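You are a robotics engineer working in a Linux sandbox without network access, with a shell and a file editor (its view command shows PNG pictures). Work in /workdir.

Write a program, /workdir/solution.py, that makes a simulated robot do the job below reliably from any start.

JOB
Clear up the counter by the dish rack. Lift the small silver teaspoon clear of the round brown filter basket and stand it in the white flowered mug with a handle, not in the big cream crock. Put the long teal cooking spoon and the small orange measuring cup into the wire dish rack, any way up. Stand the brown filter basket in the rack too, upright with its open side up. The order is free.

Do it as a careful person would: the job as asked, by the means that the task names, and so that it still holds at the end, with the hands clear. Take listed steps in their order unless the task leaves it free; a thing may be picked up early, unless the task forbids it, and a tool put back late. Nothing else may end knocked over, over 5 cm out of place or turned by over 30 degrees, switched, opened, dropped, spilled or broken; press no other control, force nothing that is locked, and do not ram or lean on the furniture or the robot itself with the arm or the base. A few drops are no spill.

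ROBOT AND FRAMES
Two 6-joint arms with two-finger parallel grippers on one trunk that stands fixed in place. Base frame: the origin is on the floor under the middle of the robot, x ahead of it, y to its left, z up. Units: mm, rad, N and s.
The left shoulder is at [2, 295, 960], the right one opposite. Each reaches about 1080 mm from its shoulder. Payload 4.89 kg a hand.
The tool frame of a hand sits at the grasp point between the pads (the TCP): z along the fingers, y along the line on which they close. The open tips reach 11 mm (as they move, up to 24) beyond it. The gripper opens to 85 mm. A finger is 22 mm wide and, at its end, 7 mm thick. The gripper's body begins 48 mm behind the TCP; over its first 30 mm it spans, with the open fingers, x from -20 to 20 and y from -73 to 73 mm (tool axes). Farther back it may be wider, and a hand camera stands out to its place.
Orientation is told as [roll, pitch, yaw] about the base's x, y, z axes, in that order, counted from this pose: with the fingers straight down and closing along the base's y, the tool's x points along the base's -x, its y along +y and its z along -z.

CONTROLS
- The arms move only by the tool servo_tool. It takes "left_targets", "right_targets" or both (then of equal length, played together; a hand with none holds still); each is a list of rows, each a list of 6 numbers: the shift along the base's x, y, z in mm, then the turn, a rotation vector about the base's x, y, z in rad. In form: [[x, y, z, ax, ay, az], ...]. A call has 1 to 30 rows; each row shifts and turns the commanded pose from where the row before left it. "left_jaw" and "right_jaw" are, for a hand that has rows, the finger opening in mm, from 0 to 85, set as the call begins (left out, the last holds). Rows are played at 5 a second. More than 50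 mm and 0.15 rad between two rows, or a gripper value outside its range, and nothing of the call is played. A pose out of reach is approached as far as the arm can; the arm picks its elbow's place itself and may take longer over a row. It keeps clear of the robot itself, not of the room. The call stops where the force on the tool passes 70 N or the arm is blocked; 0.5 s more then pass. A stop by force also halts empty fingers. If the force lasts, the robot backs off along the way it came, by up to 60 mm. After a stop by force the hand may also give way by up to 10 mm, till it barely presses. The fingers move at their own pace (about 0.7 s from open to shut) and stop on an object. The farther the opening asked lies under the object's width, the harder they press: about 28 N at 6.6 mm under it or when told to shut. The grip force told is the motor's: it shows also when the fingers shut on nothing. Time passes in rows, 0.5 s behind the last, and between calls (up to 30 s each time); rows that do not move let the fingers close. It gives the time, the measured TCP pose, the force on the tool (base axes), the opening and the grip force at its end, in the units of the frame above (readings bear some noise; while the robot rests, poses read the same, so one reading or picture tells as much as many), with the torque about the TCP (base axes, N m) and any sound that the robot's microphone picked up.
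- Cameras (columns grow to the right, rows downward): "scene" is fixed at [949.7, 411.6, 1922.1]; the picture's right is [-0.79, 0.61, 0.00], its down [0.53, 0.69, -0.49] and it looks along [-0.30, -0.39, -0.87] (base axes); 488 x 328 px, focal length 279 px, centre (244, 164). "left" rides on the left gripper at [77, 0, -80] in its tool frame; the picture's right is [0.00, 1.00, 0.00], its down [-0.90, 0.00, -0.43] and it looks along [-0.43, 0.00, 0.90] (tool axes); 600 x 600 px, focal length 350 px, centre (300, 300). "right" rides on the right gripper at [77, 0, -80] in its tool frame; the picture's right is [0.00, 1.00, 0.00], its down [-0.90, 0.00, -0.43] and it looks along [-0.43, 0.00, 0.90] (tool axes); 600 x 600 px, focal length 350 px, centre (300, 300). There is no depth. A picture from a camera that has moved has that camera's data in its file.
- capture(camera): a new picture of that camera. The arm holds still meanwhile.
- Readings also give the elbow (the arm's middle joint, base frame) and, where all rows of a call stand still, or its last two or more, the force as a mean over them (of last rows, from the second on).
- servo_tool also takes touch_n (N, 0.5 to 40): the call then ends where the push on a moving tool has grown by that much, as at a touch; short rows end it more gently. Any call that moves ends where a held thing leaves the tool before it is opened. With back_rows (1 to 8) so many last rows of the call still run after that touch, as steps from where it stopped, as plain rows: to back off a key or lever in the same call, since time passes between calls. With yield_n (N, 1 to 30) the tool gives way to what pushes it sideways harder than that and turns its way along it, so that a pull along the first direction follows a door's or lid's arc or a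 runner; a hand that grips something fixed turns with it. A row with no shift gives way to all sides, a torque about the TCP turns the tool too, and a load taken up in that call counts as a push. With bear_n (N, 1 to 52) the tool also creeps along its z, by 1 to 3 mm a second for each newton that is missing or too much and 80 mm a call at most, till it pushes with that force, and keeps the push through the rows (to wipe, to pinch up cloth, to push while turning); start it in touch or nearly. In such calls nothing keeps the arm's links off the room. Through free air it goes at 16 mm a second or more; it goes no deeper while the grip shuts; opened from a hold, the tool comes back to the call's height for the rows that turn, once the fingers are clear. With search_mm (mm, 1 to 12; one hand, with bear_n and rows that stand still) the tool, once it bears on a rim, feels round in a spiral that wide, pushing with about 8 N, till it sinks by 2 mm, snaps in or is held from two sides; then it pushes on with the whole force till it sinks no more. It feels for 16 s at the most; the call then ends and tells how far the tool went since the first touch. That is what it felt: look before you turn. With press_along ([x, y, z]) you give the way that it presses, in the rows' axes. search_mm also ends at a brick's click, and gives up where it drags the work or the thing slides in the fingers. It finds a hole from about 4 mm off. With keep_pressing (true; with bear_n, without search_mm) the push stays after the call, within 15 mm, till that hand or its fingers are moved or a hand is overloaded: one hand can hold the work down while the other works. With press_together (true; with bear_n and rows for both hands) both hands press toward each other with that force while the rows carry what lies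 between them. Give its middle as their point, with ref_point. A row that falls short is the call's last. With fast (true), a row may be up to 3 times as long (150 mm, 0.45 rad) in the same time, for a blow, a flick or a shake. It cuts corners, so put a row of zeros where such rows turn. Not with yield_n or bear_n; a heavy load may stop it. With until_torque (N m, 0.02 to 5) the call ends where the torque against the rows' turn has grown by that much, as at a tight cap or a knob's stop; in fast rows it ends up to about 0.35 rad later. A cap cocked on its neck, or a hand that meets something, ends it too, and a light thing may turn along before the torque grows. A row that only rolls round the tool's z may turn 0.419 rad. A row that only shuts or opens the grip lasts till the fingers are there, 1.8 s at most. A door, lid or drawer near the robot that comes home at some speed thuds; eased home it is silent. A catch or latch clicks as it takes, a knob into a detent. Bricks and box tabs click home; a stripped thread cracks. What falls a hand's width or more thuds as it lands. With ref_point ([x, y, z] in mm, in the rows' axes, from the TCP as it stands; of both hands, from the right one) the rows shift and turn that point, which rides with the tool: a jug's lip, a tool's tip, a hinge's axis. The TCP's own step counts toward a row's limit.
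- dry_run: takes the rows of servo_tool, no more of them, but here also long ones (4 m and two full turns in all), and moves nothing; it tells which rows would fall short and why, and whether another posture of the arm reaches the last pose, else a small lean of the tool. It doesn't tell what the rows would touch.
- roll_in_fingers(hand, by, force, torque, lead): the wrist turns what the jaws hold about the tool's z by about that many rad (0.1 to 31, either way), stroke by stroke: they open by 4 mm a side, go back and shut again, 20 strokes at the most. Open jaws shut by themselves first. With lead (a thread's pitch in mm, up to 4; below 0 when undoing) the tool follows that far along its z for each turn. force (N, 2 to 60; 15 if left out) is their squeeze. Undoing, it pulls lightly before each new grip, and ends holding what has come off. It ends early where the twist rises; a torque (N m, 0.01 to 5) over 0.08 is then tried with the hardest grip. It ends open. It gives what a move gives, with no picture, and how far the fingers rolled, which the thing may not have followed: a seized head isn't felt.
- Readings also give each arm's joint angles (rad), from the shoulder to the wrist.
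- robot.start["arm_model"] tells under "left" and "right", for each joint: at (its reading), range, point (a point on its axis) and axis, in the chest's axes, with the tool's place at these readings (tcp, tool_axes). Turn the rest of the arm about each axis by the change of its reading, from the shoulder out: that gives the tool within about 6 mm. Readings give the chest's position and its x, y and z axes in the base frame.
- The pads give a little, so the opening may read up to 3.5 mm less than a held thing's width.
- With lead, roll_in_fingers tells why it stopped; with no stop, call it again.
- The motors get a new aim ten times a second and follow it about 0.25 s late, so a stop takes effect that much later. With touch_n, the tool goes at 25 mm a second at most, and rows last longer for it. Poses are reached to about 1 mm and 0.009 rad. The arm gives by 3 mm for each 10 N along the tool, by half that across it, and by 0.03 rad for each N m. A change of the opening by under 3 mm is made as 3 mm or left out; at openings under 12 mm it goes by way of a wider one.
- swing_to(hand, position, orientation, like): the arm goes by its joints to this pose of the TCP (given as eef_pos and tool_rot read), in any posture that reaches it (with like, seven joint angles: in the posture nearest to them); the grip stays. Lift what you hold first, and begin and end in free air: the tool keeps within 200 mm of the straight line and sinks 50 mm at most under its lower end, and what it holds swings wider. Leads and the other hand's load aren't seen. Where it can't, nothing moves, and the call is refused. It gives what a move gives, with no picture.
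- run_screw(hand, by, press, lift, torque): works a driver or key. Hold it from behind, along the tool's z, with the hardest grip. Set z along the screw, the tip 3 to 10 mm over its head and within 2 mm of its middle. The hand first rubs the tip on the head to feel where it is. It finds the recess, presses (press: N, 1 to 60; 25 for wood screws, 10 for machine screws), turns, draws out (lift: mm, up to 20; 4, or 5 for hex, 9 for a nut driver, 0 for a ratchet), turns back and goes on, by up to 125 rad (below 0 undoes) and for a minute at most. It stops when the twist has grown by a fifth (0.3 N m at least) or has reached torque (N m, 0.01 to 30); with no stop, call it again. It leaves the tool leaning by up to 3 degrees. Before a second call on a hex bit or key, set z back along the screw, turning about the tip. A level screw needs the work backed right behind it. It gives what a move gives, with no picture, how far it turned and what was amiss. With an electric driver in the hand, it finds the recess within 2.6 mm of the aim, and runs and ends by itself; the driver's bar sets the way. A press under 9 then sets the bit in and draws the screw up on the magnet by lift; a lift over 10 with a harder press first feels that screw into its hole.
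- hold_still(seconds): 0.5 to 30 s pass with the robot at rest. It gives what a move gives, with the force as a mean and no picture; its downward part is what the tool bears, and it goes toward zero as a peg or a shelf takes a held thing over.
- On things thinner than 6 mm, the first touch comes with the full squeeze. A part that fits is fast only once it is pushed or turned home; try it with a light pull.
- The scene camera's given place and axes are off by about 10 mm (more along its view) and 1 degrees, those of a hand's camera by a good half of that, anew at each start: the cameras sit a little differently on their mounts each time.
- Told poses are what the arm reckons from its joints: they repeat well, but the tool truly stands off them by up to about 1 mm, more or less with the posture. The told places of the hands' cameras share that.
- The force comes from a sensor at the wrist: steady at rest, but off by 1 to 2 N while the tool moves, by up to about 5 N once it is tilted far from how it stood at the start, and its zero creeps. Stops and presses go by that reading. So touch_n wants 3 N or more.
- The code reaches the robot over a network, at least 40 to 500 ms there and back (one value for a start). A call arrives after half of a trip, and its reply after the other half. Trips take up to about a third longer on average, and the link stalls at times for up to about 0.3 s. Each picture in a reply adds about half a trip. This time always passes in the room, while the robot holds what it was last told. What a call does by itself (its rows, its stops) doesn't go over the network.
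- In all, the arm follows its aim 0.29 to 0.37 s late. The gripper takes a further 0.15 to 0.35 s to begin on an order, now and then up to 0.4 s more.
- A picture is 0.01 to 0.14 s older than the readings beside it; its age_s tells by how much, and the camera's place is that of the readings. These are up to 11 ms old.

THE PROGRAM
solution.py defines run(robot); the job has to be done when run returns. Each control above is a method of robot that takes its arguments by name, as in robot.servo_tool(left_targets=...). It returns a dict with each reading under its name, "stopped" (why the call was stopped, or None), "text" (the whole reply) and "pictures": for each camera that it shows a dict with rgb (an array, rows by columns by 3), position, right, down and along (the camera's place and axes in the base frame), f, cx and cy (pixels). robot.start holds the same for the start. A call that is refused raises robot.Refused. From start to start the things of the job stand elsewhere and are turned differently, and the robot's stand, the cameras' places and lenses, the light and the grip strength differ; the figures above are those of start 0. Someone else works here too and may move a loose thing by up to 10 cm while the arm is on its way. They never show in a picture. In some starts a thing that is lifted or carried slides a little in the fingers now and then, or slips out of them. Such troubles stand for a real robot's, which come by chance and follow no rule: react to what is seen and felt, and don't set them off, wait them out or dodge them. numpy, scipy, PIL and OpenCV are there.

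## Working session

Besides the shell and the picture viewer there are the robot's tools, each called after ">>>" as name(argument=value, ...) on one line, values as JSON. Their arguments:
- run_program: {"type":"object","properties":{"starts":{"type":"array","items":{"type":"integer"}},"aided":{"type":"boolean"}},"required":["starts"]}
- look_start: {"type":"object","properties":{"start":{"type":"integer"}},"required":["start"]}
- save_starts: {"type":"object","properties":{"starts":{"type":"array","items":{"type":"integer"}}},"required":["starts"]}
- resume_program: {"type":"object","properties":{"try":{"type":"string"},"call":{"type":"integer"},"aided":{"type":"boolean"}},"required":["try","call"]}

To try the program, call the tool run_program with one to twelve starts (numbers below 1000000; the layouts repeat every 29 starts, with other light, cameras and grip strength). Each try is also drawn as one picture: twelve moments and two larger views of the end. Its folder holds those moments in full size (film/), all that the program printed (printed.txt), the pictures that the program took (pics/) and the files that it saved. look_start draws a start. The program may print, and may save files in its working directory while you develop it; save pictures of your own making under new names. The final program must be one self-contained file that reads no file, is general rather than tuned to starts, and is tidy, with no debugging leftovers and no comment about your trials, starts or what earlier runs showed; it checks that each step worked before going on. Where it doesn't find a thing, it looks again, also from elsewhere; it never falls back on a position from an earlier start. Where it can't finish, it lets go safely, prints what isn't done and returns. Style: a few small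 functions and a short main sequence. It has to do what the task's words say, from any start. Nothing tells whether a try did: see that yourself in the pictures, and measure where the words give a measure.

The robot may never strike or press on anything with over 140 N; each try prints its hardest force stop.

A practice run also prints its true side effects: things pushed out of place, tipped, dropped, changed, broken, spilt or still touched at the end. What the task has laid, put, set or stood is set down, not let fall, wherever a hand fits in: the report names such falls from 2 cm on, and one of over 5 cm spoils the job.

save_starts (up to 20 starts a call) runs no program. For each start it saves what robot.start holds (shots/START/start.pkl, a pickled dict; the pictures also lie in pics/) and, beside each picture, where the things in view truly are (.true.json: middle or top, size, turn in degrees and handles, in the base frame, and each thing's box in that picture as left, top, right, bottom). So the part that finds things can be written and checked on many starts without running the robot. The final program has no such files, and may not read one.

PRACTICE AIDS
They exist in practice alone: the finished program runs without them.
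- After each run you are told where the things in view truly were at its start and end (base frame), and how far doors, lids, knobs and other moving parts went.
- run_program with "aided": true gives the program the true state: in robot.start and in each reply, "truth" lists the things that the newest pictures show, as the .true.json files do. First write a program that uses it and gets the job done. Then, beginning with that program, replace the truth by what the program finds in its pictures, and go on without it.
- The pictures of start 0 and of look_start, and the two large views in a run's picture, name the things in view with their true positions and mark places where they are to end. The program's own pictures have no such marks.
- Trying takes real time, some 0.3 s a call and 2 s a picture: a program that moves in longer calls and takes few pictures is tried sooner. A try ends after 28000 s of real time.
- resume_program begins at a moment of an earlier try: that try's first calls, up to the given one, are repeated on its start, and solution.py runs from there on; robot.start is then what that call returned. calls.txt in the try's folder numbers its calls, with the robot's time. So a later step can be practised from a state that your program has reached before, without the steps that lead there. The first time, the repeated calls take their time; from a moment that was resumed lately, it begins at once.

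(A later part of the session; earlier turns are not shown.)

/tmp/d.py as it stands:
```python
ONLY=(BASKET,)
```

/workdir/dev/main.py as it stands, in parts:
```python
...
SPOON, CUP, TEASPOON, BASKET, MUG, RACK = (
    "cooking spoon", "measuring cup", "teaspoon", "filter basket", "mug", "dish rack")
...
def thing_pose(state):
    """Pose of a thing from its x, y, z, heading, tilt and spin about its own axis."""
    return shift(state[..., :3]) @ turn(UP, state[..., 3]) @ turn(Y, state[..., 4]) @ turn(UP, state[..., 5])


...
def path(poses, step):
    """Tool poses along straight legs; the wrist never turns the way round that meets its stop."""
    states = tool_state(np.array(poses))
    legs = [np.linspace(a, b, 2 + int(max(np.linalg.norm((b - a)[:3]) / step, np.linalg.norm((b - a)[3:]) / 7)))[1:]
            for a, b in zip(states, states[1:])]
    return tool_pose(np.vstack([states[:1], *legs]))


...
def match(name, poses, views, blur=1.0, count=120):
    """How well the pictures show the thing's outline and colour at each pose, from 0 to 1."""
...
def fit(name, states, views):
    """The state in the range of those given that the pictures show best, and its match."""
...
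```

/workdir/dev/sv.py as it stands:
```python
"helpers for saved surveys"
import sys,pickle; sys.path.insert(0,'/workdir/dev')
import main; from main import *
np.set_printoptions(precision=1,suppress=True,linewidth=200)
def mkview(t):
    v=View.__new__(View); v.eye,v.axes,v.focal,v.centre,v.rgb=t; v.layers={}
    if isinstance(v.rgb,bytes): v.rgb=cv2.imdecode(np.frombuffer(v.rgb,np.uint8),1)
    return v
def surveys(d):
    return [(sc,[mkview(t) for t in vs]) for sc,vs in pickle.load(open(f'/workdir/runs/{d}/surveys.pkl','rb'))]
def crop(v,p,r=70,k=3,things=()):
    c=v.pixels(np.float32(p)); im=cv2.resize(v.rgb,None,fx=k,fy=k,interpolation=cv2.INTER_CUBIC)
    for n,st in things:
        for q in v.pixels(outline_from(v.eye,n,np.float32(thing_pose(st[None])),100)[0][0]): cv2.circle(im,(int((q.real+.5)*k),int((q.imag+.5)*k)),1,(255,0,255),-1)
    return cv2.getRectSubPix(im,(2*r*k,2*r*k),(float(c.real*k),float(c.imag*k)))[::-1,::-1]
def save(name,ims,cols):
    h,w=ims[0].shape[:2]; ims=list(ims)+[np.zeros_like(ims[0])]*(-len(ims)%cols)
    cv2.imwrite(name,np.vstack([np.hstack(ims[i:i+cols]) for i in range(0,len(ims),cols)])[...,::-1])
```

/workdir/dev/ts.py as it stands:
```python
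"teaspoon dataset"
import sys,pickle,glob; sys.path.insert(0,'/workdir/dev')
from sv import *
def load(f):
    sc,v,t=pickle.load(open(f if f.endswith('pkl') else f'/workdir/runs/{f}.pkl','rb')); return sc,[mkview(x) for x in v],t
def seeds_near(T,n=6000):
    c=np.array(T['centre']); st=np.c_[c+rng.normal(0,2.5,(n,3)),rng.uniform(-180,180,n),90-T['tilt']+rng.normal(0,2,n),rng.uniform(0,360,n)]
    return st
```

View /tmp/last.png

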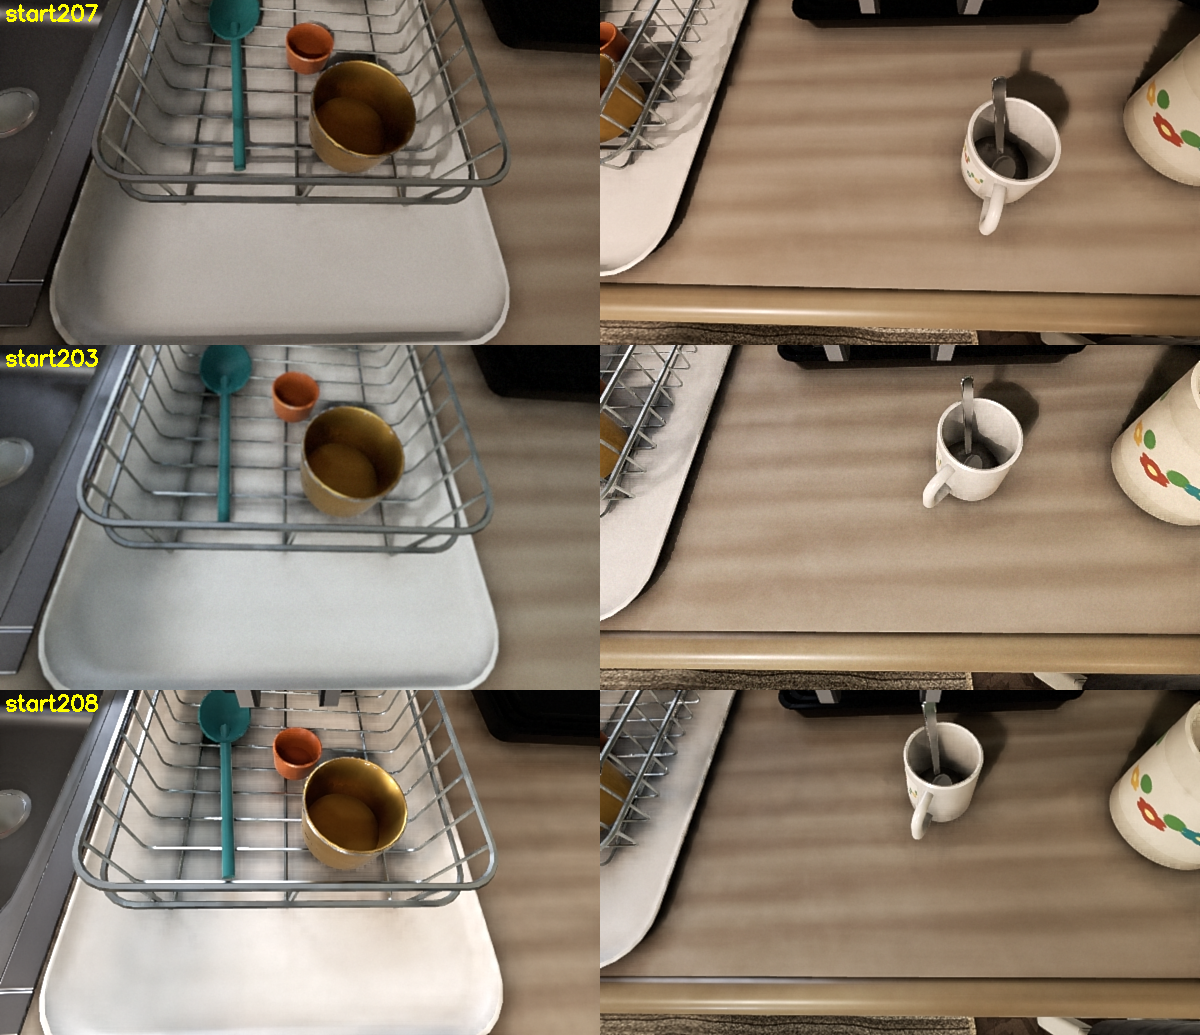

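```bash
cd /workdir; grep -n -B9 -A14 "left the tool\|TROUBLE it slipped" runs/021_start113/log.txt | cut -c1-210 | head -60; for s in 203 207; do echo; echo $s; awk 'NR>=66 && NR<=100' runs/024_start$s/calls.txt | tr '\n' ';' | cut -c1-1200; done
```

```text
97-       m cooking spoon 8 [644.2  97.5 913.4] [-0.05, 1.0, -0.01] 0.72
98-saved close 4
99-look_closely (array([-0. , -0.1,  0.9]), ' true [645.0, 97.0, 911.0] yaw -177.0 tilt 0') t 0.3
100-  73 l 22 {'touch_n': 4} 200.5 [640.   83.  932.3  -0.3 -19.1 -87.1] F [-0.1, 0.0, 0.2] w 20.8 0.1 stopped in row 21 (left hand): the force on the tool changed by as muc
101-  74 l 1  201.5 [639.9  83.  932.3  -0.4 -19.1 -87.1] F [-0.4, 0.0, 3.7] w 20.8 0.1 
102-  75 l 1 {'left_jaw': 0} 202.8 [640.1  82.9 931.3  -0.3 -19.2 -87.1] F [-0.1, -0.1, 2.7] w 12.1 31.2 
103-  76 l 8  205.1 [ 621.5   82.6 1022.1   -0.3  -18.1  -86.6] F [0.1, 0.0, -1.5] w 12.1 30.8 
104-pick_up [ 6.1 -1.3  0.2] t 0.4
105-plan_place [ 646.9 -100.2  952.5    1.2  -19.2  -87.2] t 3.1
106:  77 l 8  210.3 [ 646.8  -99.2 1024.5    1.1  -19.4  -87.5] F [0.1, 0.4, -0.1] w 0.0 25.0 stopped in row 8 (left hand): the held thing left the tool; the comman heard: thud
107:set_down TROUBLE it slipped out of the fingers
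108-  78 l 5  212.1 [ 646.6  -99.6 1070.3    1.   -19.4  -87.5] F [0.5, 0.3, -0.4] w 0.0 24.9 
109-  79 l 16  216.0 [ 479.9  310.8 1230.3   -0.1  -10.1   -0. ] F [0.2, -0.4, -0.1] w 0.0 25.5 
110-  80 l 9  218.6 [ 688.7  245.3 1200.5  -22.6  -15.7   -1.7] F [1.0, -0.6, -1.3] w 0.0 25.1 
111-  82 l 5  220.6 [ 724.9  155.5 1188.    -7.   -11.9   -0.6] F [0.0, 0.0, -0.7] w 0.0 25.3 
112-  84 l 6  222.7 [ 645.3   50.9 1209.6   13.8  -23.3    1.2] F [0.4, 0.6, -0.4] w 0.0 24.8 
113-  86 l 11  225.8 [ 479.9  310.  1230.7   -0.2   -9.9   -0.1] F [0.2, 0.0, -0.3] w 0.0 24.6 
114-  87 r 8  228.1 [ 641.2 -182.5 1203.8  -21.8  -17.9   -1.8] F [-0.1, 0.2, -1.4] w 76.3 0.0 
115-  89 r 6  230.2 [ 691.  -311.6 1223.2    3.1   -8.9    0.2] F [-0.2, 0.0, 0.4] w 76.3 0.1 
116-  91 r 6  232.3 [ 656.9 -432.4 1200.6   26.3  -14.7    1.9] F [-1.1, -0.4, 0.1] w 76.3 0.1 
117-  93 r 9  235.1 [ 479.4 -309.5 1230.4   -0.   -10.3    0.4] F [-0.3, -0.3, 0.2] w 76.3 0.1 
118-       m dish rack 6 [895.4 137.1 900. ] [0.0, 0.0, 1.0] 0.52
119-       m mug 6 [ 609.3 -388.7  947.5] [0.0, 0.0, 1.0] 0.66
120-       m mug 6 [ 609.3 -388.6  947.5] [0.0, 0.0, 1.0] 0.66
121-       m filter basket 6 [ 809.9 -140.7  935.7] [-0.02, -0.02, 1.0] 0.51

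203
66 156.4 s servo_tool;67 156.5 s capture;68 159.2 s servo_tool;69 190.9 s servo_tool;70 194.6 s servo_tool;71 200.0 s servo_tool;72 200.1 s capture;73 205.2 s servo_tool;74 206.1 s servo_tool;75 207.6 s servo_tool;76 208.8 s servo_tool;77 210.9 s servo_tool;78 214.6 s servo_tool;79 217.3 s servo_tool;80 217.3 s capture;81 219.1 s servo_tool;82 219.1 s capture;83 221.0 s servo_tool;84 221.1 s capture;85 224.2 s servo_tool;86 227.0 s servo_tool;87 227.1 s capture;88 229.2 s servo_tool;89 229.3 s capture;90 231.3 s servo_tool;91 231.4 s capture;92 234.1 s servo_tool;93 265.6 s servo_tool;94 269.2 s servo_tool;95 274.6 s servo_tool;96 274.7 s capture;97 280.1 s servo_tool;98 281.0 s servo_tool;99 282.3 s servo_tool;100 284.1 s servo_tool;

207
66 181.2 s servo_tool;67 181.6 s capture;68 185.0 s servo_tool;69 217.3 s servo_tool;70 221.4 s servo_tool;71 227.1 s servo_tool;72 227.5 s capture;73 233.2 s servo_tool;74 234.5 s servo_tool;75 236.5 s servo_tool;76 238.4 s servo_tool;77 240.8 s servo_tool;78 244.9 s servo_tool;79 248.3 s servo_tool;80 248.7 s capture;81 251.8 s servo_tool;82 252.1 s capture;83 255.4 s servo_tool;84 255.8 s capture;85 259.8 s servo_tool;86 262.6 s servo_tool;87 263.0 s capture;88 265.6 s servo_tool;89 266.0 s capture;90 268.4 s servo_tool;91 268.8 s capture;92 272.2 s servo_tool;93 303.8 s servo_tool;94 307.9 s servo_tool;95 313.8 s servo_tool;96 314.1 s capture;97 319.6 s servo_tool;98 320.8 s servo_tool;99 322.6 s servo_tool;100 324.8 s servo_tool;
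```

```bash
cd /workdir; for r in runs/021_start11* runs/023_start117 runs/023_start123; do echo $r; grep -A12 "plan_grasp ('left', 'cooking spoon', False" $r/log.txt | grep -v "   m " | grep "left_jaw': 0\|plan_grasp\|touch_n': 4" | cut -c1-200; done
```

```text
runs/021_start110
plan_grasp ('left', 'cooking spoon', False, 21, np.float64(35.0), array([692.4, 134.6, 920. ,  -0.5, -18.8, -87.1])) t 7.8
  73 l 23 {'touch_n': 4} 218.7 [687.9 134.7 931.7  -0.6 -18.7 -87.2] F [-0.1, -0.6, 0.5] w 20.7 0.1 stopped in row 19 (left hand): the force on the tool changed by as muc
  75 l 1 {'left_jaw': 0} 221.3 [688.  134.7 930.9  -0.5 -18.7 -87.3] F [-0.6, -0.6, 2.3] w 12.1 21.4 
runs/021_start111
plan_grasp ('left', 'cooking spoon', False, 21, np.float64(34.0), array([641.9,  83.7, 921.2,  -1.6, -19.1, -87. ])) t 8.7
  73 l 23 {'touch_n': 4} 204.4 [638.5  83.  931.9  -1.5 -19.1 -86.9] F [0.0, 1.2, 1.8] w 21.2 0.1 stopped in row 19 (left hand): the force on the tool changed by as muc
  75 l 1 {'left_jaw': 0} 206.8 [637.8  82.8 930.4  -1.7 -19.2 -87.4] F [-0.2, 0.6, 3.9] w 11.9 38.6 
runs/021_start112
plan_grasp ('left', 'cooking spoon', False, 21, np.float64(32.0), array([694.4, 137.2, 920.4,  -1.2, -17.8, -86.9])) t 8.0
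  73 l 23 {'touch_n': 4} 201.7 [690.5 138.6 932.6  -1.3 -18.  -87.1] F [0.5, 0.0, 0.0] w 21.1 0.1 stopped in row 18 (left hand): the force on the tool changed by as muc
  75 l 1 {'left_jaw': 0} 203.9 [690.6 138.6 931.5  -1.2 -18.2 -87.3] F [0.8, 0.1, 2.2] w 12.0 39.4 
runs/021_start113
plan_grasp ('left', 'cooking spoon', False, 21, np.float64(33.0), array([641.4,  82.7, 923.3,  -0.4, -18.7, -86.9])) t 8.7
  73 l 22 {'touch_n': 4} 200.5 [640.   83.  932.3  -0.3 -19.1 -87.1] F [-0.1, 0.0, 0.2] w 20.8 0.1 stopped in row 21 (left hand): the force on the tool changed by as muc
  75 l 1 {'left_jaw': 0} 202.8 [640.1  82.9 931.3  -0.3 -19.2 -87.1] F [-0.1, -0.1, 2.7] w 12.1 31.2 
runs/021_start114
plan_grasp ('left', 'cooking spoon', False, 21, np.float64(33.0), array([642.5,  82. , 921.2,   0.3, -18.6, -87. ])) t 8.4
  73 l 23 {'touch_n': 4} 201.8 [638.6  81.8 932.2   0.5 -18.7 -87.3] F [1.1, 0.9, 0.9] w 21.1 0.1 stopped in row 20 (left hand): the force on the tool changed by as muc
  75 l 1 {'left_jaw': 0} 204.0 [638.7  81.5 931.5   0.5 -18.9 -87.3] F [0.9, 0.2, 2.7] w 11.9 25.6 
runs/021_start115
plan_grasp ('left', 'cooking spoon', False, 21, np.float64(32.0), array([642.9,  83.5, 922.6,   0.4, -17.4, -87.1])) t 8.7
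  73 l 23 {'touch_n': 4} 209.9 [640.4  82.8 930.9   0.4 -16.8 -86.7] F [-1.5, -1.2, 0.8] w 21.6 0.5 stopped in row 21 (left hand): the force on the tool changed by as muc
  75 l 1 {'left_jaw': 0} 212.3 [640.1  82.8 930.3   0.5 -17.  -86.8] F [-0.5, -1.4, 3.1] w 12.0 31.6 
runs/023_start117
plan_grasp ('left', 'cooking spoon', False, 21, np.float64(34.0), array([643.3,  82.8, 920.8,  -0.1, -19.1, -87. ])) t 8.1
  73 l 23 {'touch_n': 4} 210.5 [639.9  82.6 931.7   0.1 -18.8 -87.1] F [-0.8, -0.4, 1.3] w 20.9 0.1 stopped in row 20 (left hand): the force on the tool changed by as muc
  75 l 1 {'left_jaw': 0} 213.3 [639.7  82.5 930.8   0.1 -19.  -87.2] F [-0.3, -1.2, 3.4] w 12.0 21.0 
runs/023_start123
plan_grasp ('left', 'cooking spoon', False, 21, np.float64(34.0), array([691.8,  84.1, 920.7,   0.2, -19. , -86.9])) t 6.8
  73 l 23 {'touch_n': 4} 284.6 [689.5  83.6 931.3   0.3 -19.  -86.5] F [-0.4, -0.9, 2.0] w 20.8 0.1 stopped in row 21 (left hand): the force on the tool changed by as muc
  75 l 1 {'left_jaw': 0} 287.8 [689.5  83.6 930.4   0.3 -19.2 -86.6] F [-0.3, -1.2, 4.5] w 12.0 26.7 
```

```bash
cd /workdir; cat dev/build.sh; echo 'JOB=(CUP,SPOON)' > /tmp/d.py; dev/build.sh /tmp/d.py; tail -3 solution.py
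```

```text
#!/bin/bash
cd /workdir; cat dev/main.py dev/tail.py "$@" > solution.py
def run(robot):
    p = _Proxy(robot); p.hook = _HOOK; _run(p)
JOB=(CUP,SPOON)
```

>>> run_program(starts=[203,207], aided=true)

```text
start 203: the program ran to its end; ended at 710 s after 244 calls; force stops 0; side effects: none; picture: runs/025_start203/film.png
truly, at the start (base frame, mm): teaspoon middle [860.0, -142.0, 969.0], turned 180.0 degrees; mug middle [795.0, -367.0, 948.0], turned 134.0 degrees; cooking spoon middle [695.0, 97.0, 911.0], turned -177.0 degrees; dish rack top [905.0, 135.0, 911.0], turned 180.0 degrees; coffee filter basket middle [860.0, -140.0, 933.0], turned 180.0 degrees; quarter cup measure middle [659.0, -188.0, 918.0], turned 90.0 degrees
truly, at the end (base frame, mm): teaspoon middle [860.0, -142.0, 969.0], turned 180.0 degrees; mug middle [795.0, -367.0, 948.0], turned 134.0 degrees; cooking spoon middle [695.0, 97.0, 911.0], turned -177.0 degrees; dish rack top [905.0, 135.0, 911.0], turned 180.0 degrees; coffee filter basket middle [860.0, -140.0, 933.0], turned 180.0 degrees; quarter cup measure middle [918.0, 127.0, 930.0], turned 154.0 degrees
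truly, parts that move: glass cupboard left door turns from 0 (shut) to 95 (open) degrees: 0 at the start, 0 to 0 on the way, 0 at the end; towel drawer slides from 0 (shut) to 402 (open) mm: -0 at the start, -0 to -0 on the way, -0 at the end
cooking spoon: the fingers did not get hold of it
cooking spoon: the fingers did not get hold of it
cooking spoon: the fingers did not get hold of it
cooking spoon: the fingers did not get hold of it
cooking spoon: the fingers did not get hold of it
cooking spoon: the fingers did not get hold of it
cooking spoon: the fingers did not get hold of it
cooking spoon: the fingers did not get hold of it
not done: cooking spoon

start 207: the program ran to its end; ended at 471 s after 152 calls; force stops 0; side effects: none; picture: runs/025_start207/film.png
truly, at the start (base frame, mm): teaspoon middle [860.0, -192.0, 969.0], turned 180.0 degrees; mug middle [744.0, -435.0, 948.0], turned 160.0 degrees; cooking spoon middle [695.0, 47.0, 911.0], turned -177.0 degrees; dish rack top [905.0, 85.0, 911.0], turned 180.0 degrees; coffee filter basket middle [860.0, -190.0, 933.0], turned 180.0 degrees; quarter cup measure middle [656.0, -260.0, 918.0], turned 119.0 degrees
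truly, at the end (base frame, mm): teaspoon middle [860.0, -192.0, 969.0], turned 180.0 degrees; mug middle [744.0, -435.0, 948.0], turned 160.0 degrees; cooking spoon middle [899.0, 151.0, 919.0], turned -85.0 degrees; dish rack top [905.0, 85.0, 911.0], turned 180.0 degrees; coffee filter basket middle [860.0, -190.0, 933.0], turned 180.0 degrees; quarter cup measure middle [913.0, 73.0, 930.0], turned -171.0 degrees
truly, parts that move: glass cupboard left door turns from 0 (shut) to 95 (open) degrees: 0 at the start, 0 to 0 on the way, 0 at the end; towel drawer slides from 0 (shut) to 402 (open) mm: -0 at the start, -0 to -0 on the way, -0 at the end
measuring cup: it is no longer where it was
done
```

```bash
cd /workdir; cp dev/main.py solution.py; for r in runs/025_start203 runs/025_start207; do echo $r; grep -A16 "plan_grasp ('left', 'cooking spoon', False" $r/log.txt | grep -v "   m \|saved" | cut -c1-220 | tail -n +4; done
```

```text
runs/025_start203
  71 l 15 {'touch_n': 7} 195.8 [681.6  82.7 963.9  -0.7 -19.  -86.7] F [-0.1, -1.7, 0.1] w 21.7 0.1 
look_closely (array([ 0.3, -0.2, -8.6]), ' true [695.0, 97.0, 911.0] yaw -177.0 tilt 0') t 0.6
  73 l 27 {'touch_n': 4} 201.0 [689.7  82.5 932.1  -0.7 -19.  -86.7] F [-0.2, -1.3, 0.9] w 21.7 0.0 stopped in row 20 (left hand): the force on the tool changed by as muc
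  74 l 1 {'left_jaw': 21} 201.9 [689.7  82.6 932.1  -0.7 -19.  -86.7] F [0.0, -1.0, 0.4] w 21.7 0.0 
  75 l 9  204.3 [ 695.4   82.3 1074.7   -1.5  -18.8  -87.1] F [-0.1, -0.8, -0.3] w 21.7 0.1 
pick_up TROUBLE the fingers did not get hold of it
  76 l 15  208.0 [ 479.9  309.9 1228.9    0.    -9.9    0.1] F [-0.4, -1.4, -0.1] w 21.7 0.0 
  77 l 10  210.7 [ 742.5  244.9 1200.6  -22.9  -15.6   -2.1] F [-0.8, -0.7, 0.6] w 21.7 0.1 
  79 l 5  212.4 [ 777.7  154.8 1187.7   -6.5  -11.8   -0.4] F [-0.7, -0.9, 0.5] w 21.7 0.1 
  81 l 6  214.4 [ 698.8   50.1 1210.    13.4  -23.6    1.1] F [-0.2, -1.8, 0.4] w 21.7 0.0 
  83 l 12  217.6 [ 479.5  310.2 1229.9    0.2  -10.2    0.3] F [0.2, -1.1, 0.1] w 21.7 0.2 
--
plan_grasp ('left', 'cooking spoon', False, 21, np.float64(33.0), array([695.5,  82.2, 921.9,  -0.7, -18.8, -86.9])) t 6.1
  91 l 1 {'left_jaw': 21} 254.9 [ 480.1  309.9 1229.8    0.2  -10.2    0.3] F [-0.4, -1.5, -0.1] w 21.7 0.1 
  92 l 15  258.6 [ 695.9   82.5 1073.3   -0.6  -19.   -87.4] F [-0.2, -1.2, 0.2] w 21.7 0.1 
  93 l 15 {'touch_n': 7} 264.0 [680.5  82.9 964.1  -0.8 -18.5 -86.7] F [-0.4, -1.9, 0.2] w 21.7 0.1 
look_closely (array([-0.1, -0.3, -6.6]), ' true [695.0, 97.0, 911.0] yaw -177.0 tilt 0') t 0.6
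  95 l 26 {'touch_n': 4} 269.4 [691.4  82.8 931.9  -0.4 -19.  -86.7] F [0.2, -1.6, 0.2] w 21.7 0.0 stopped in row 21 (left hand): the force on the tool changed by as muc
  96 l 1 {'left_jaw': 21} 270.2 [691.3  82.9 931.9  -0.4 -19.  -86.7] F [0.3, -1.3, -0.1] w 21.7 0.0 
  97 l 9  272.7 [ 695.8   82.  1074.6   -0.7  -18.5  -86.7] F [-0.2, -1.7, -0.3] w 21.7 0.2 
pick_up TROUBLE the fingers did not get hold of it
  98 l 15  276.4 [ 479.5  309.3 1230.8    0.3  -10.     0. ] F [-0.5, -1.5, 0.4] w 21.7 0.0 
  99 l 10  279.0 [ 742.3  244.9 1200.7  -23.3  -15.7   -2.1] F [-0.5, -1.2, 0.4] w 21.7 0.0 
  101 l 5  280.9 [ 778.   154.1 1188.1   -6.5  -11.9   -0.4] F [-0.2, -0.8, -0.1] w 21.7 0.0 
  103 l 6  283.0 [ 698.7   50.2 1209.    13.8  -23.7    1.2] F [-0.2, -1.8, -0.4] w 21.7 0.0 
  105 l 12  286.2 [ 479.8  309.7 1230.4    0.1   -9.8    0. ] F [0.1, -1.7, -0.2] w 21.7 0.1 
--
plan_grasp ('left', 'cooking spoon', False, 21, np.float64(33.0), array([695.3,  81.6, 922.6,   0. , -18.6, -86.8])) t 6.2
  113 l 1 {'left_jaw': 21} 323.2 [ 480.   310.2 1230.1    0.1   -9.7    0. ] F [-0.5, -0.9, -0.3] w 21.7 0.1 
  114 l 15  326.9 [ 696.1   81.1 1073.6    0.1  -18.3  -86.5] F [-0.6, -1.6, 0.0] w 21.7 0.0 
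  115 l 15 {'touch_n': 7} 332.1 [680.8  81.4 966.3   0.1 -18.7 -87.1] F [-0.3, -1.5, 0.0] w 21.7 0.0 
look_closely (array([  0.7,  -0.8, -10. ]), ' true [695.0, 97.0, 911.0] yaw -177.0 tilt 0') t 0.6
  117 l 28 {'touch_n': 4} 337.4 [689.7  81.7 931.9  -0.2 -18.9 -87. ] F [-0.7, -1.9, 0.4] w 21.7 0.0 stopped in row 20 (left hand): the force on the tool changed by as muc
  118 l 1 {'left_jaw': 21} 338.2 [689.6  81.7 931.9  -0.2 -18.9 -87. ] F [-0.8, -1.6, 0.1] w 21.7 0.0 
  119 l 9  340.7 [ 695.2   81.2 1074.1    0.1  -18.2  -86.5] F [0.0, -1.8, -1.0] w 21.7 0.1 
pick_up TROUBLE the fingers did not get hold of it
  120 l 15  344.4 [ 479.5  310.  1230.    -0.   -10.2   -0.1] F [-0.6, -0.9, -0.6] w 21.7 0.0 
  121 l 10  347.1 [ 742.2  244.1 1200.4  -22.6  -15.9   -1.8] F [-0.7, -0.9, 0.5] w 21.7 0.0 
  123 l 5  348.8 [ 777.5  154.6 1188.1   -6.7  -11.5   -0.6] F [-0.8, -1.1, -0.1] w 21.7 0.0 
  125 l 6  350.8 [ 699.6   49.9 1209.4   13.3  -23.6    0.9] F [0.1, -1.6, -0.6] w 21.7 0.2 
  127 l 12  353.9 [ 479.5  309.3 1230.8    0.2  -10.    -0. ] F [-0.1, -1.3, -0.2] w 21.7 0.1 
--
plan_grasp ('left', 'cooking spoon', False, 21, np.float64(34.0), array([695.7,  82.3, 921.6,  -1. , -18.9, -86.8])) t 6.3
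  135 l 1 {'left_jaw': 21} 391.3 [ 479.8  309.3 1230.7    0.2  -10.    -0. ] F [-0.5, -1.1, -0.3] w 21.7 0.0 
  136 l 15  395.0 [ 695.2   81.9 1074.1   -1.   -18.9  -86.6] F [-0.3, -1.8, 0.0] w 21.7 0.1 
  137 l 15 {'touch_n': 7} 400.3 [681.6  83.4 963.8  -0.9 -19.3 -87. ] F [-0.6, -1.3, -0.1] w 21.7 0.1 
look_closely (array([ 0.3, -0.6, -8.3]), ' true [695.0, 97.0, 911.0] yaw -177.0 tilt 0') t 0.6
  139 l 26 {'touch_n': 4} 405.3 [691.8  81.5 932.2  -0.8 -18.6 -87. ] F [-0.9, -1.7, 0.5] w 21.7 0.0 stopped in row 19 (left hand): the force on the tool changed by as muc
  140 l 1 {'left_jaw': 21} 406.2 [691.8  81.6 932.2  -0.8 -18.7 -87. ] F [-0.7, -1.7, 0.2] w 21.7 0.1 
  141 l 9  408.6 [ 696.    82.6 1074.    -1.   -18.8  -86.5] F [0.0, -1.8, -0.1] w 21.7 0.1 
pick_up TROUBLE the fingers did not get hold of it
  142 l 15  412.3 [ 479.3  309.9 1229.9    0.1  -10.    -0.2] F [-0.6, -1.7, -0.1] w 21.7 0.0 
  143 l 10  415.0 [ 743.2  244.9 1200.6  -22.7  -15.7   -1.9] F [-0.8, -1.4, 1.0] w 21.7 0.0 
  145 l 5  416.8 [ 778.3  155.6 1187.5   -6.6  -11.7   -0.5] F [-0.5, -0.7, 0.0] w 21.7 0.1 
  147 l 6  418.9 [ 699.2   50.2 1210.3   13.7  -23.7    1.1] F [0.1, -2.1, -0.4] w 21.7 0.1 
  149 l 12  422.1 [ 480.1  310.3 1230.1   -0.3  -10.     0.1] F [-0.4, -1.3, -0.5] w 21.7 0.1 
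--
plan_grasp ('left', 'cooking spoon', False, 21, np.float64(33.0), array([695.4,  82.1, 921.9,  -0.6, -18.7, -86.8])) t 6.0
  157 l 1 {'left_jaw': 21} 459.6 [ 480.   309.9 1230.1   -0.1   -9.9    0.2] F [-0.4, -1.1, -0.2] w 21.7 0.0 
  158 l 15  463.2 [ 696.    82.4 1074.1   -0.5  -18.8  -87. ] F [-0.4, -1.1, 0.2] w 21.7 0.1 
  159 l 15 {'touch_n': 7} 468.6 [680.4  83.  964.7  -0.6 -18.8 -86.8] F [-0.4, -1.4, 0.2] w 21.7 0.1 
look_closely (array([  0.6,  -0.6, -10. ]), ' true [695.0, 97.0, 911.0] yaw -177.0 tilt 0') t 0.6
  161 l 28 {'touch_n': 4} 473.7 [690.6  81.3 932.1  -0.8 -18.4 -86.8] F [-0.4, -2.2, 0.4] w 21.7 0.1 stopped in row 19 (left hand): the force on the tool changed by as muc
  162 l 1 {'left_jaw': 21} 474.5 [690.7  81.4 932.1  -0.8 -18.5 -86.8] F [-0.6, -2.1, 0.1] w 21.7 0.1 
  163 l 9  477.0 [ 695.    81.9 1074.3   -0.8  -18.4  -86.8] F [-1.0, -1.4, -0.3] w 21.7 0.0 
pick_up TROUBLE the fingers did not get hold of it
  164 l 15  480.7 [ 481.   309.7 1230.4    0.3   -9.9    0.1] F [-0.1, -1.4, 0.1] w 21.7 0.1 
  165 l 10  483.3 [ 742.9  244.4 1200.4  -23.   -15.6   -1.8] F [-1.0, -1.2, 0.5] w 21.7 0.1 
  167 l 5  485.1 [ 777.6  154.6 1187.6   -6.6  -11.9   -0.5] F [-0.8, -1.2, 0.4] w 21.7 0.0 
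  169 l 6  487.1 [ 699.9   50.1 1209.8   13.6  -23.5    0.8] F [0.3, -1.5, -0.2] w 21.7 0.0 
  171 l 12  490.2 [ 479.5  309.4 1230.1    0.1   -9.8    0. ] F [-0.3, -1.5, 0.3] w 21.7 0.1 
--
plan_grasp ('left', 'cooking spoon', False, 21, np.float64(34.0), array([695.4,  82.2, 921.8,  -0.8, -18.9, -86.8])) t 6.2
  179 l 1 {'left_jaw': 21} 530.8 [ 479.6  309.6 1229.8    0.2   -9.8    0. ] F [-0.2, -1.8, 0.0] w 21.7 0.1 
  180 l 15  534.5 [ 695.1   82.1 1074.    -0.7  -18.7  -86.8] F [-0.1, -1.2, -0.3] w 21.7 0.0 
  181 l 15 {'touch_n': 7} 539.7 [681.6  84.2 964.7  -1.2 -19.  -86.8] F [-1.2, -2.0, 0.2] w 21.7 0.0 
look_closely (array([  0.7,  -0.8, -10. ]), ' true [695.0, 97.0, 911.0] yaw -177.0 tilt 0') t 0.6
  183 l 27 {'touch_n': 4} 545.0 [690.1  82.6 932.3  -1.1 -18.9 -86.7] F [-0.3, -1.6, 0.7] w 21.7 0.1 stopped in row 20 (left hand): the force on the tool changed by as muc
  184 l 1 {'left_jaw': 21} 545.8 [690.1  82.7 932.4  -1.2 -19.  -86.7] F [-0.3, -1.6, 0.2] w 21.7 0.0 
  185 l 9  548.3 [ 694.7   81.5 1073.5   -0.5  -19.1  -86.8] F [-0.7, -1.4, -0.3] w 21.7 0.2 
pick_up TROUBLE the fingers did not get hold of it
  186 l 15  552.0 [ 480.7  310.4 1229.4   -0.3  -10.    -0.2] F [-0.7, -2.0, 0.0] w 21.7 0.1 
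  187 l 10  554.8 [ 742.5  244.  1201.1  -22.7  -15.9   -1.8] F [-1.0, -0.8, 0.6] w 21.7 0.1 
  189 l 5  556.6 [ 777.3  154.  1187.2   -6.6  -11.6   -0.4] F [-0.9, -1.0, 0.3] w 21.7 0.0 
  191 l 6  558.5 [ 699.4   49.5 1210.2   13.5  -23.6    1.1] F [-0.3, -1.6, -0.1] w 21.7 0.0 
  193 l 12  561.7 [ 480.4  310.  1229.9   -0.   -10.    -0.2] F [-0.6, -1.7, 0.2] w 21.7 0.0 
--
plan_grasp ('left', 'cooking spoon', False, 21, np.float64(33.0), array([695.4,  82.2, 921.9,  -0.5, -18.9, -86.8])) t 6.3
  201 l 1 {'left_jaw': 21} 598.8 [ 480.7  310.  1229.9    0.1  -10.    -0.2] F [-0.7, -1.0, 0.2] w 21.7 0.1 
  202 l 15  602.6 [ 694.8   82.4 1073.4   -0.3  -19.1  -86.8] F [-0.9, -1.8, -0.2] w 21.7 0.2 
  203 l 15 {'touch_n': 7} 607.8 [681.1  82.3 964.2  -0.6 -18.6 -86.7] F [-0.4, -1.8, 0.6] w 21.7 0.1 
look_closely (array([ 0.4, -0.2, -9.2]), ' true [695.0, 97.0, 911.0] yaw -177.0 tilt 0') t 0.6
  205 l 27 {'touch_n': 4} 613.0 [689.9  82.7 932.   -0.4 -19.  -86.7] F [-0.9, -1.8, 0.4] w 21.3 0.0 stopped in row 20 (left hand): the force on the tool changed by as muc
  206 l 1 {'left_jaw': 21} 613.9 [689.8  82.7 932.   -0.4 -19.  -86.8] F [-0.7, -1.6, -0.1] w 21.7 0.0 
  207 l 9  616.4 [ 694.6   81.7 1074.    -0.4  -19.   -86.8] F [-0.6, -1.6, -0.8] w 21.7 0.1 
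pick_up TROUBLE the fingers did not get hold of it
  208 l 15  620.0 [ 480.5  310.5 1229.8   -0.1  -10.1   -0.3] F [0.1, -1.8, -0.1] w 21.7 0.1 
  209 l 10  622.7 [ 742.8  244.  1201.4  -22.9  -16.    -1.7] F [-0.8, -1.2, 0.9] w 21.7 0.0 
  211 l 5  624.5 [ 777.   154.3 1187.4   -6.7  -11.5   -0.4] F [-0.8, -1.2, 0.3] w 21.7 0.1 
  213 l 6  626.5 [ 699.1   49.9 1209.9   13.5  -23.8    0.8] F [0.0, -1.7, -0.5] w 21.7 0.0 
  215 l 12  629.6 [ 480.3  309.6 1229.1   -0.1   -9.8    0.1] F [-0.3, -1.2, -0.4] w 21.7 0.0 
--
plan_grasp ('left', 'cooking spoon', False, 21, np.float64(33.0), array([695.9,  82.6, 921.9,  -1.1, -18.7, -86.8])) t 5.8
  223 l 1 {'left_jaw': 21} 669.9 [ 480.3  309.1 1229.2   -0.1   -9.7    0.1] F [-0.3, -1.1, 0.0] w 21.7 0.1 
  224 l 15  673.6 [ 696.4   83.8 1074.7   -1.1  -18.7  -87. ] F [-0.9, -1.5, 0.6] w 21.7 0.0 
  225 l 15 {'touch_n': 7} 678.9 [681.2  83.2 964.2  -1.  -18.8 -86.9] F [-0.3, -1.8, 0.1] w 21.7 0.0 
look_closely (array([  0.5,  -0.5, -10. ]), ' true [695.0, 97.0, 911.0] yaw -177.0 tilt 0') t 0.6
  227 l 27 {'touch_n': 4} 684.1 [691.6  83.2 932.1  -1.  -18.8 -86.9] F [-0.4, -1.2, 0.2] w 21.7 0.1 stopped in row 20 (left hand): the force on the tool changed by as muc
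  228 l 1 {'left_jaw': 21} 685.0 [691.5  83.2 932.1  -1.  -18.8 -86.9] F [-0.6, -1.2, 0.1] w 21.7 0.0 
  229 l 9  687.4 [ 695.3   82.8 1073.5   -1.2  -19.   -86.3] F [-0.9, -1.7, -0.6] w 21.7 0.0 
pick_up TROUBLE the fingers did not get hold of it
  230 l 15  691.1 [ 479.4  310.8 1230.    -0.3  -10.    -0.4] F [-0.6, -1.4, -0.3] w 21.7 0.2 
  231 l 10  693.8 [ 743.3  245.8 1200.4  -22.8  -15.9   -1.6] F [-1.0, -0.8, 1.0] w 21.7 0.0 
  233 l 5  695.5 [ 778.4  155.5 1188.2   -6.4  -11.8   -0.4] F [-0.4, -0.7, 0.5] w 21.7 0.0 
  235 l 6  697.5 [ 699.5   51.5 1210.4   13.2  -23.3    0.7] F [-0.4, -1.6, -1.0] w 21.7 0.0 
  237 l 12  700.7 [ 480.2  310.4 1229.6    0.   -10.2    0.2] F [-0.7, -0.9, -0.1] w 21.7 0.0 
runs/025_start207
  91 l 16 {'touch_n': 7} 290.6 [677.8  31.8 962.1   0.5 -19.  -86.6] F [-0.2, 0.3, 0.1] w 20.9 0.2 
look_closely (array([0.7, 0. , 0.8]), ' true [695.0, 47.0, 911.0] yaw -177.0 tilt 0') t 0.6
  93 l 23 {'touch_n': 4} 296.5 [688.4  31.4 931.3   0.7 -18.4 -86.6] F [-0.6, 0.5, 0.6] w 20.9 0.0 stopped in row 20 (left hand): the force on the tool changed by as muc
  94 l 1  297.7 [688.4  31.3 931.2   0.7 -18.5 -86.6] F [-1.1, 0.6, 3.8] w 20.9 0.1 
  95 l 1 {'left_jaw': 0} 299.7 [688.5  31.3 930.3   0.7 -18.6 -86.7] F [-0.6, 0.1, 2.8] w 12.0 41.8 
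  96 l 6  301.9 [671.1  32.8 962.4   0.7 -18.5 -86.6] F [0.2, -0.2, -0.5] w 12.0 42.6 
pick_up [ 9.7 -3.9 -1. ] t 0.7
plan_place [ 692.3 -150.3  956.1    1.6  -18.6  -87. ] t 2.1
  97 l 8  306.7 [ 691.7 -150.3 1000.9    1.4  -18.7  -87. ] F [-0.2, 1.0, -1.1] w 12.0 42.3 
  98 l 2 {'touch_n': 7} 308.1 [ 692.9 -150.7 1001.8    1.6  -18.3  -87.1] F [-0.4, 0.1, -0.7] w 12.0 42.3 
  99 l 30 {'touch_n': 4} 315.1 [ 692.9 -150.7  941.9    1.4  -18.7  -87. ] F [-0.2, 0.5, -0.5] w 12.0 41.1 
```

```bash
cd /workdir; ls runs/025_start203/*.pkl | tr '\n' ' '; grep -n "cooking spoon" runs/025_start203/log.txt | head -30 | cut -c1-200; cat > /tmp/a.py <<'E'
import sys; sys.path.insert(0,'/workdir/dev')
from ts import *
sc,views,T=load('025_start203/survey03'); c,cl,_=load('025_start203/close04'); st=sc[SPOON]
print(st)
for dz in (4,2,0,-2,-4,-6,-8,-10,-12):
    s=st+[0,0,dz,0,0,0]
    print(dz,np.array([match(SPOON,thing_pose(s[None]),[v])[0] for v in views+cl])*100, round(match(SPOON,thing_pose(s[None]),views)[0],3), round(match(SPOON,thing_pose(s[None]),views+2*cl)[0],3))
f,sco=fit(SPOON,st[None],views+2*cl); print(f,sco)
ims=[]
for s in (st,f):
  for v in views[:3]+cl: ims.append(crop(v,st[:3],r=150,k=1,things=[(SPOON,s)]))
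save('/tmp/a.png',ims,4)
E
python3 /tmp/a.py
```

```text
runs/025_start203/close02.pkl runs/025_start203/close04.pkl runs/025_start203/close06.pkl runs/025_start203/close08.pkl runs/025_start203/close10.pkl runs/025_start203/close12.pkl runs/025_start203/close14.pkl runs/025_start203/close16.pkl runs/025_start203/close18.pkl runs/025_start203/survey01.pkl runs/025_start203/survey03.pkl runs/025_start203/survey05.pkl runs/025_start203/survey07.pkl runs/025_start203/survey09.pkl runs/025_start203/survey11.pkl runs/025_start203/survey13.pkl runs/025_start203/survey15.pkl runs/025_start203/survey17.pkl runs/025_start203/survey19.pkl 34:       m cooking spoon 6 [698.3  96.9 910.9] [-0.05, 1.0, -0.03] 0.63
35:       m cooking spoon 6 [698.1  96.8 912.5] [-0.05, 1.0, -0.02] 0.63
43:     cooking spoon [698.1  96.8 912.5  93.1  90.9 180. ] 0.63 true [695.0, 97.0, 911.0] yaw -177.0 tilt 0
81:       m cooking spoon 6 [698.3  97.  910.4] [-0.05, 1.0, -0.04] 0.64
82:       m cooking spoon 6 [698.3  96.9 910.5] [-0.05, 1.0, -0.04] 0.64
93:     cooking spoon [698.3  96.9 910.5  92.9  92.  180. ] 0.64 true [695.0, 97.0, 911.0] yaw -177.0 tilt 0 t 24.9
94:plan_grasp ('left', 'cooking spoon', False, 21, np.float64(34.0), array([695.5,  82.1, 921.4,  -1. , -18.8, -86.8])) t 5.6
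98:       m cooking spoon 1 [693.9 106.9 907.9] [-0.04, 1.0, -0.05] 0.67
99:       m cooking spoon 8 [698.6  96.7 901.9] [-0.05, 0.99, -0.11] 0.6
122:       m cooking spoon 6 [698.3  97.  911.1] [-0.05, 1.0, -0.03] 0.64
123:       m cooking spoon 6 [698.3  97.  911.1] [-0.05, 1.0, -0.03] 0.64
132:     cooking spoon [698.3  97.  911.1  92.8  91.7 180. ] 0.64 true [695.0, 97.0, 911.0] yaw -177.0 tilt 0 t 21.2
133:plan_grasp ('left', 'cooking spoon', False, 21, np.float64(33.0), array([695.5,  82.2, 921.9,  -0.7, -18.8, -86.9])) t 6.1
137:       m cooking spoon 1 [697.2  87.9 902.2] [-0.03, 1.0, -0.07] 0.75
138:       m cooking spoon 8 [698.1  96.7 904.5] [-0.05, 0.99, -0.09] 0.6
161:       m cooking spoon 6 [698.   96.6 912. ] [-0.05, 1.0, -0.02] 0.64
162:       m cooking spoon 6 [698.   96.6 911.9] [-0.05, 1.0, -0.02] 0.64
171:     cooking spoon [698.   96.6 911.9  93.1  91.  180. ] 0.64 true [695.0, 97.0, 911.0] yaw -177.0 tilt 0 t 20.7
172:plan_grasp ('left', 'cooking spoon', False, 21, np.float64(33.0), array([695.3,  81.6, 922.6,   0. , -18.6, -86.8])) t 6.2
176:       m cooking spoon 1 [697.   86.6 901.9] [-0.05, 1.0, -0.02] 0.76
177:       m cooking spoon 8 [698.7  95.8 901.9] [-0.05, 0.99, -0.11] 0.6
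200:       m cooking spoon 6 [698.6  97.  910.6] [-0.05, 1.0, -0.03] 0.63
201:       m cooking spoon 6 [698.6  97.1 910.7] [-0.05, 1.0, -0.03] 0.63
210:     cooking spoon [698.6  97.1 910.7  92.8  91.9 180. ] 0.63 true [695.0, 97.0, 911.0] yaw -177.0 tilt 0 t 20.9
211:plan_grasp ('left', 'cooking spoon', False, 21, np.float64(34.0), array([695.7,  82.3, 921.6,  -1. , -18.9, -86.8])) t 6.3
215:       m cooking spoon 1 [697.5  87.1 900.7] [-0.04, 1.0, -0.04] 0.72
216:       m cooking spoon 8 [698.9  96.5 902.4] [-0.05, 0.99, -0.11] 0.59
239:       m cooking spoon 6 [698.3  97.1 910.6] [-0.05, 1.0, -0.03] 0.64
240:       m cooking spoon 6 [698.2  97.  911. ] [-0.05, 1.0, -0.03] 0.64
249:     cooking spoon [698.2  97.  911.   92.9  91.6 180. ] 0.64 true [695.0, 97.0, 911.0] yaw -177.0 tilt 0 t 21.4
[698.3  96.9 910.5  92.9  92.  180. ]
4 [62.4 60.8 67.1  0.  26.9 40.4 22.3] 0.58 0.537
2 [65.6 64.8 71.8  0.  28.1 45.2 22.9] 0.621 0.572
0 [66.6 68.1 73.1  0.  26.6 47.2 22.4] 0.638 0.581
-2 [63.9 68.5 70.6  0.  23.2 46.4 24.5] 0.621 0.573
-4 [58.  66.6 65.9  0.  18.5 44.4 25.8] 0.584 0.547
-6 [52.5 63.6 60.7  0.  15.6 42.9 24.8] 0.55 0.517
-8 [49.  60.8 56.   0.  14.6 42.7 38.2] 0.525 0.512
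-10 [47.  58.7 52.   0.  12.6 42.8 55.3] 0.507 0.524
-12 [45.9 57.1 48.9  0.  11.4 42.7 64.7] 0.493 0.527
[698.9  96.6 900.5  92.5  97.2 180. ] 0.601413
```

View /tmp/a.png

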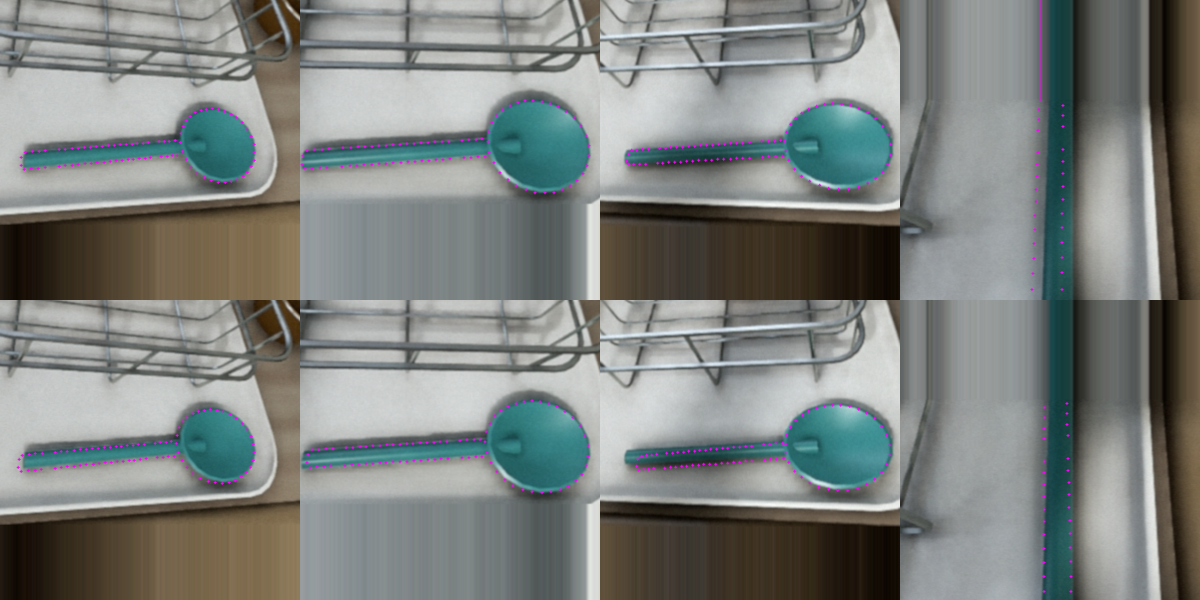

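```bash
cd /workdir; ls runs/*/close*.pkl | wc -l; ls runs/*/close*.pkl | cut -d/ -f2 | sort | uniq -c | awk '{printf "%s:%s ",$2,$1}'; cat > dev/nudge.py <<'E'
import sys,glob,re,os,pickle; sys.path.insert(0,'/workdir/dev')
from ts import *
out=[]
for f in sorted(glob.glob('/workdir/runs/*/close*.pkl')):
    d=os.path.dirname(f); k=int(f[-6:-4]); sv=[g for g in sorted(glob.glob(d+'/survey*.pkl')) if g[-6:-4].isdigit() and int(g[-6:-4])<k]
    if not sv: continue
    c,cl,T=load(f); (n,st),=c.items(); _,views,T0=load(sv[-1]); t=T.get(n) or T0.get(n)
    if not t: continue
    if '025_start203' in f and k>6: continue
    old=(fit(n,st[None],views+2*cl)[0]-st)[:3]
    out.append((f[14:],n,st,np.array(t['centre']),old,pickle.load(open(f,'rb'))[1][0]))
pickle.dump(out,open('/tmp/nudge.pkl','wb')); print(len(out))
E
time python3 dev/nudge.py
```

```text
149
013_start0:6 013_start10:4 013_start11:8 013_start16:7 013_start2:6 013_start9:6 014_start100:1 014_start101:4 014_start102:2 014_start103:12 014_start104:5 014_start105:1 014_start106:6 014_start107:5 019_start104:8 020_start107:3 021_start110:5 021_start111:6 021_start112:5 021_start113:5 021_start114:5 021_start115:5 022_start10:2 023_start116:1 023_start117:5 023_start118:1 023_start119:1 023_start120:1 023_start121:1 023_start122:1 023_start123:5 023_start124:1 023_start126:1 023_start127:1 025_start203:9 025_start207:4 143
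real	1m19.756s
user	1m19.503s
sys	0m0.976s
```

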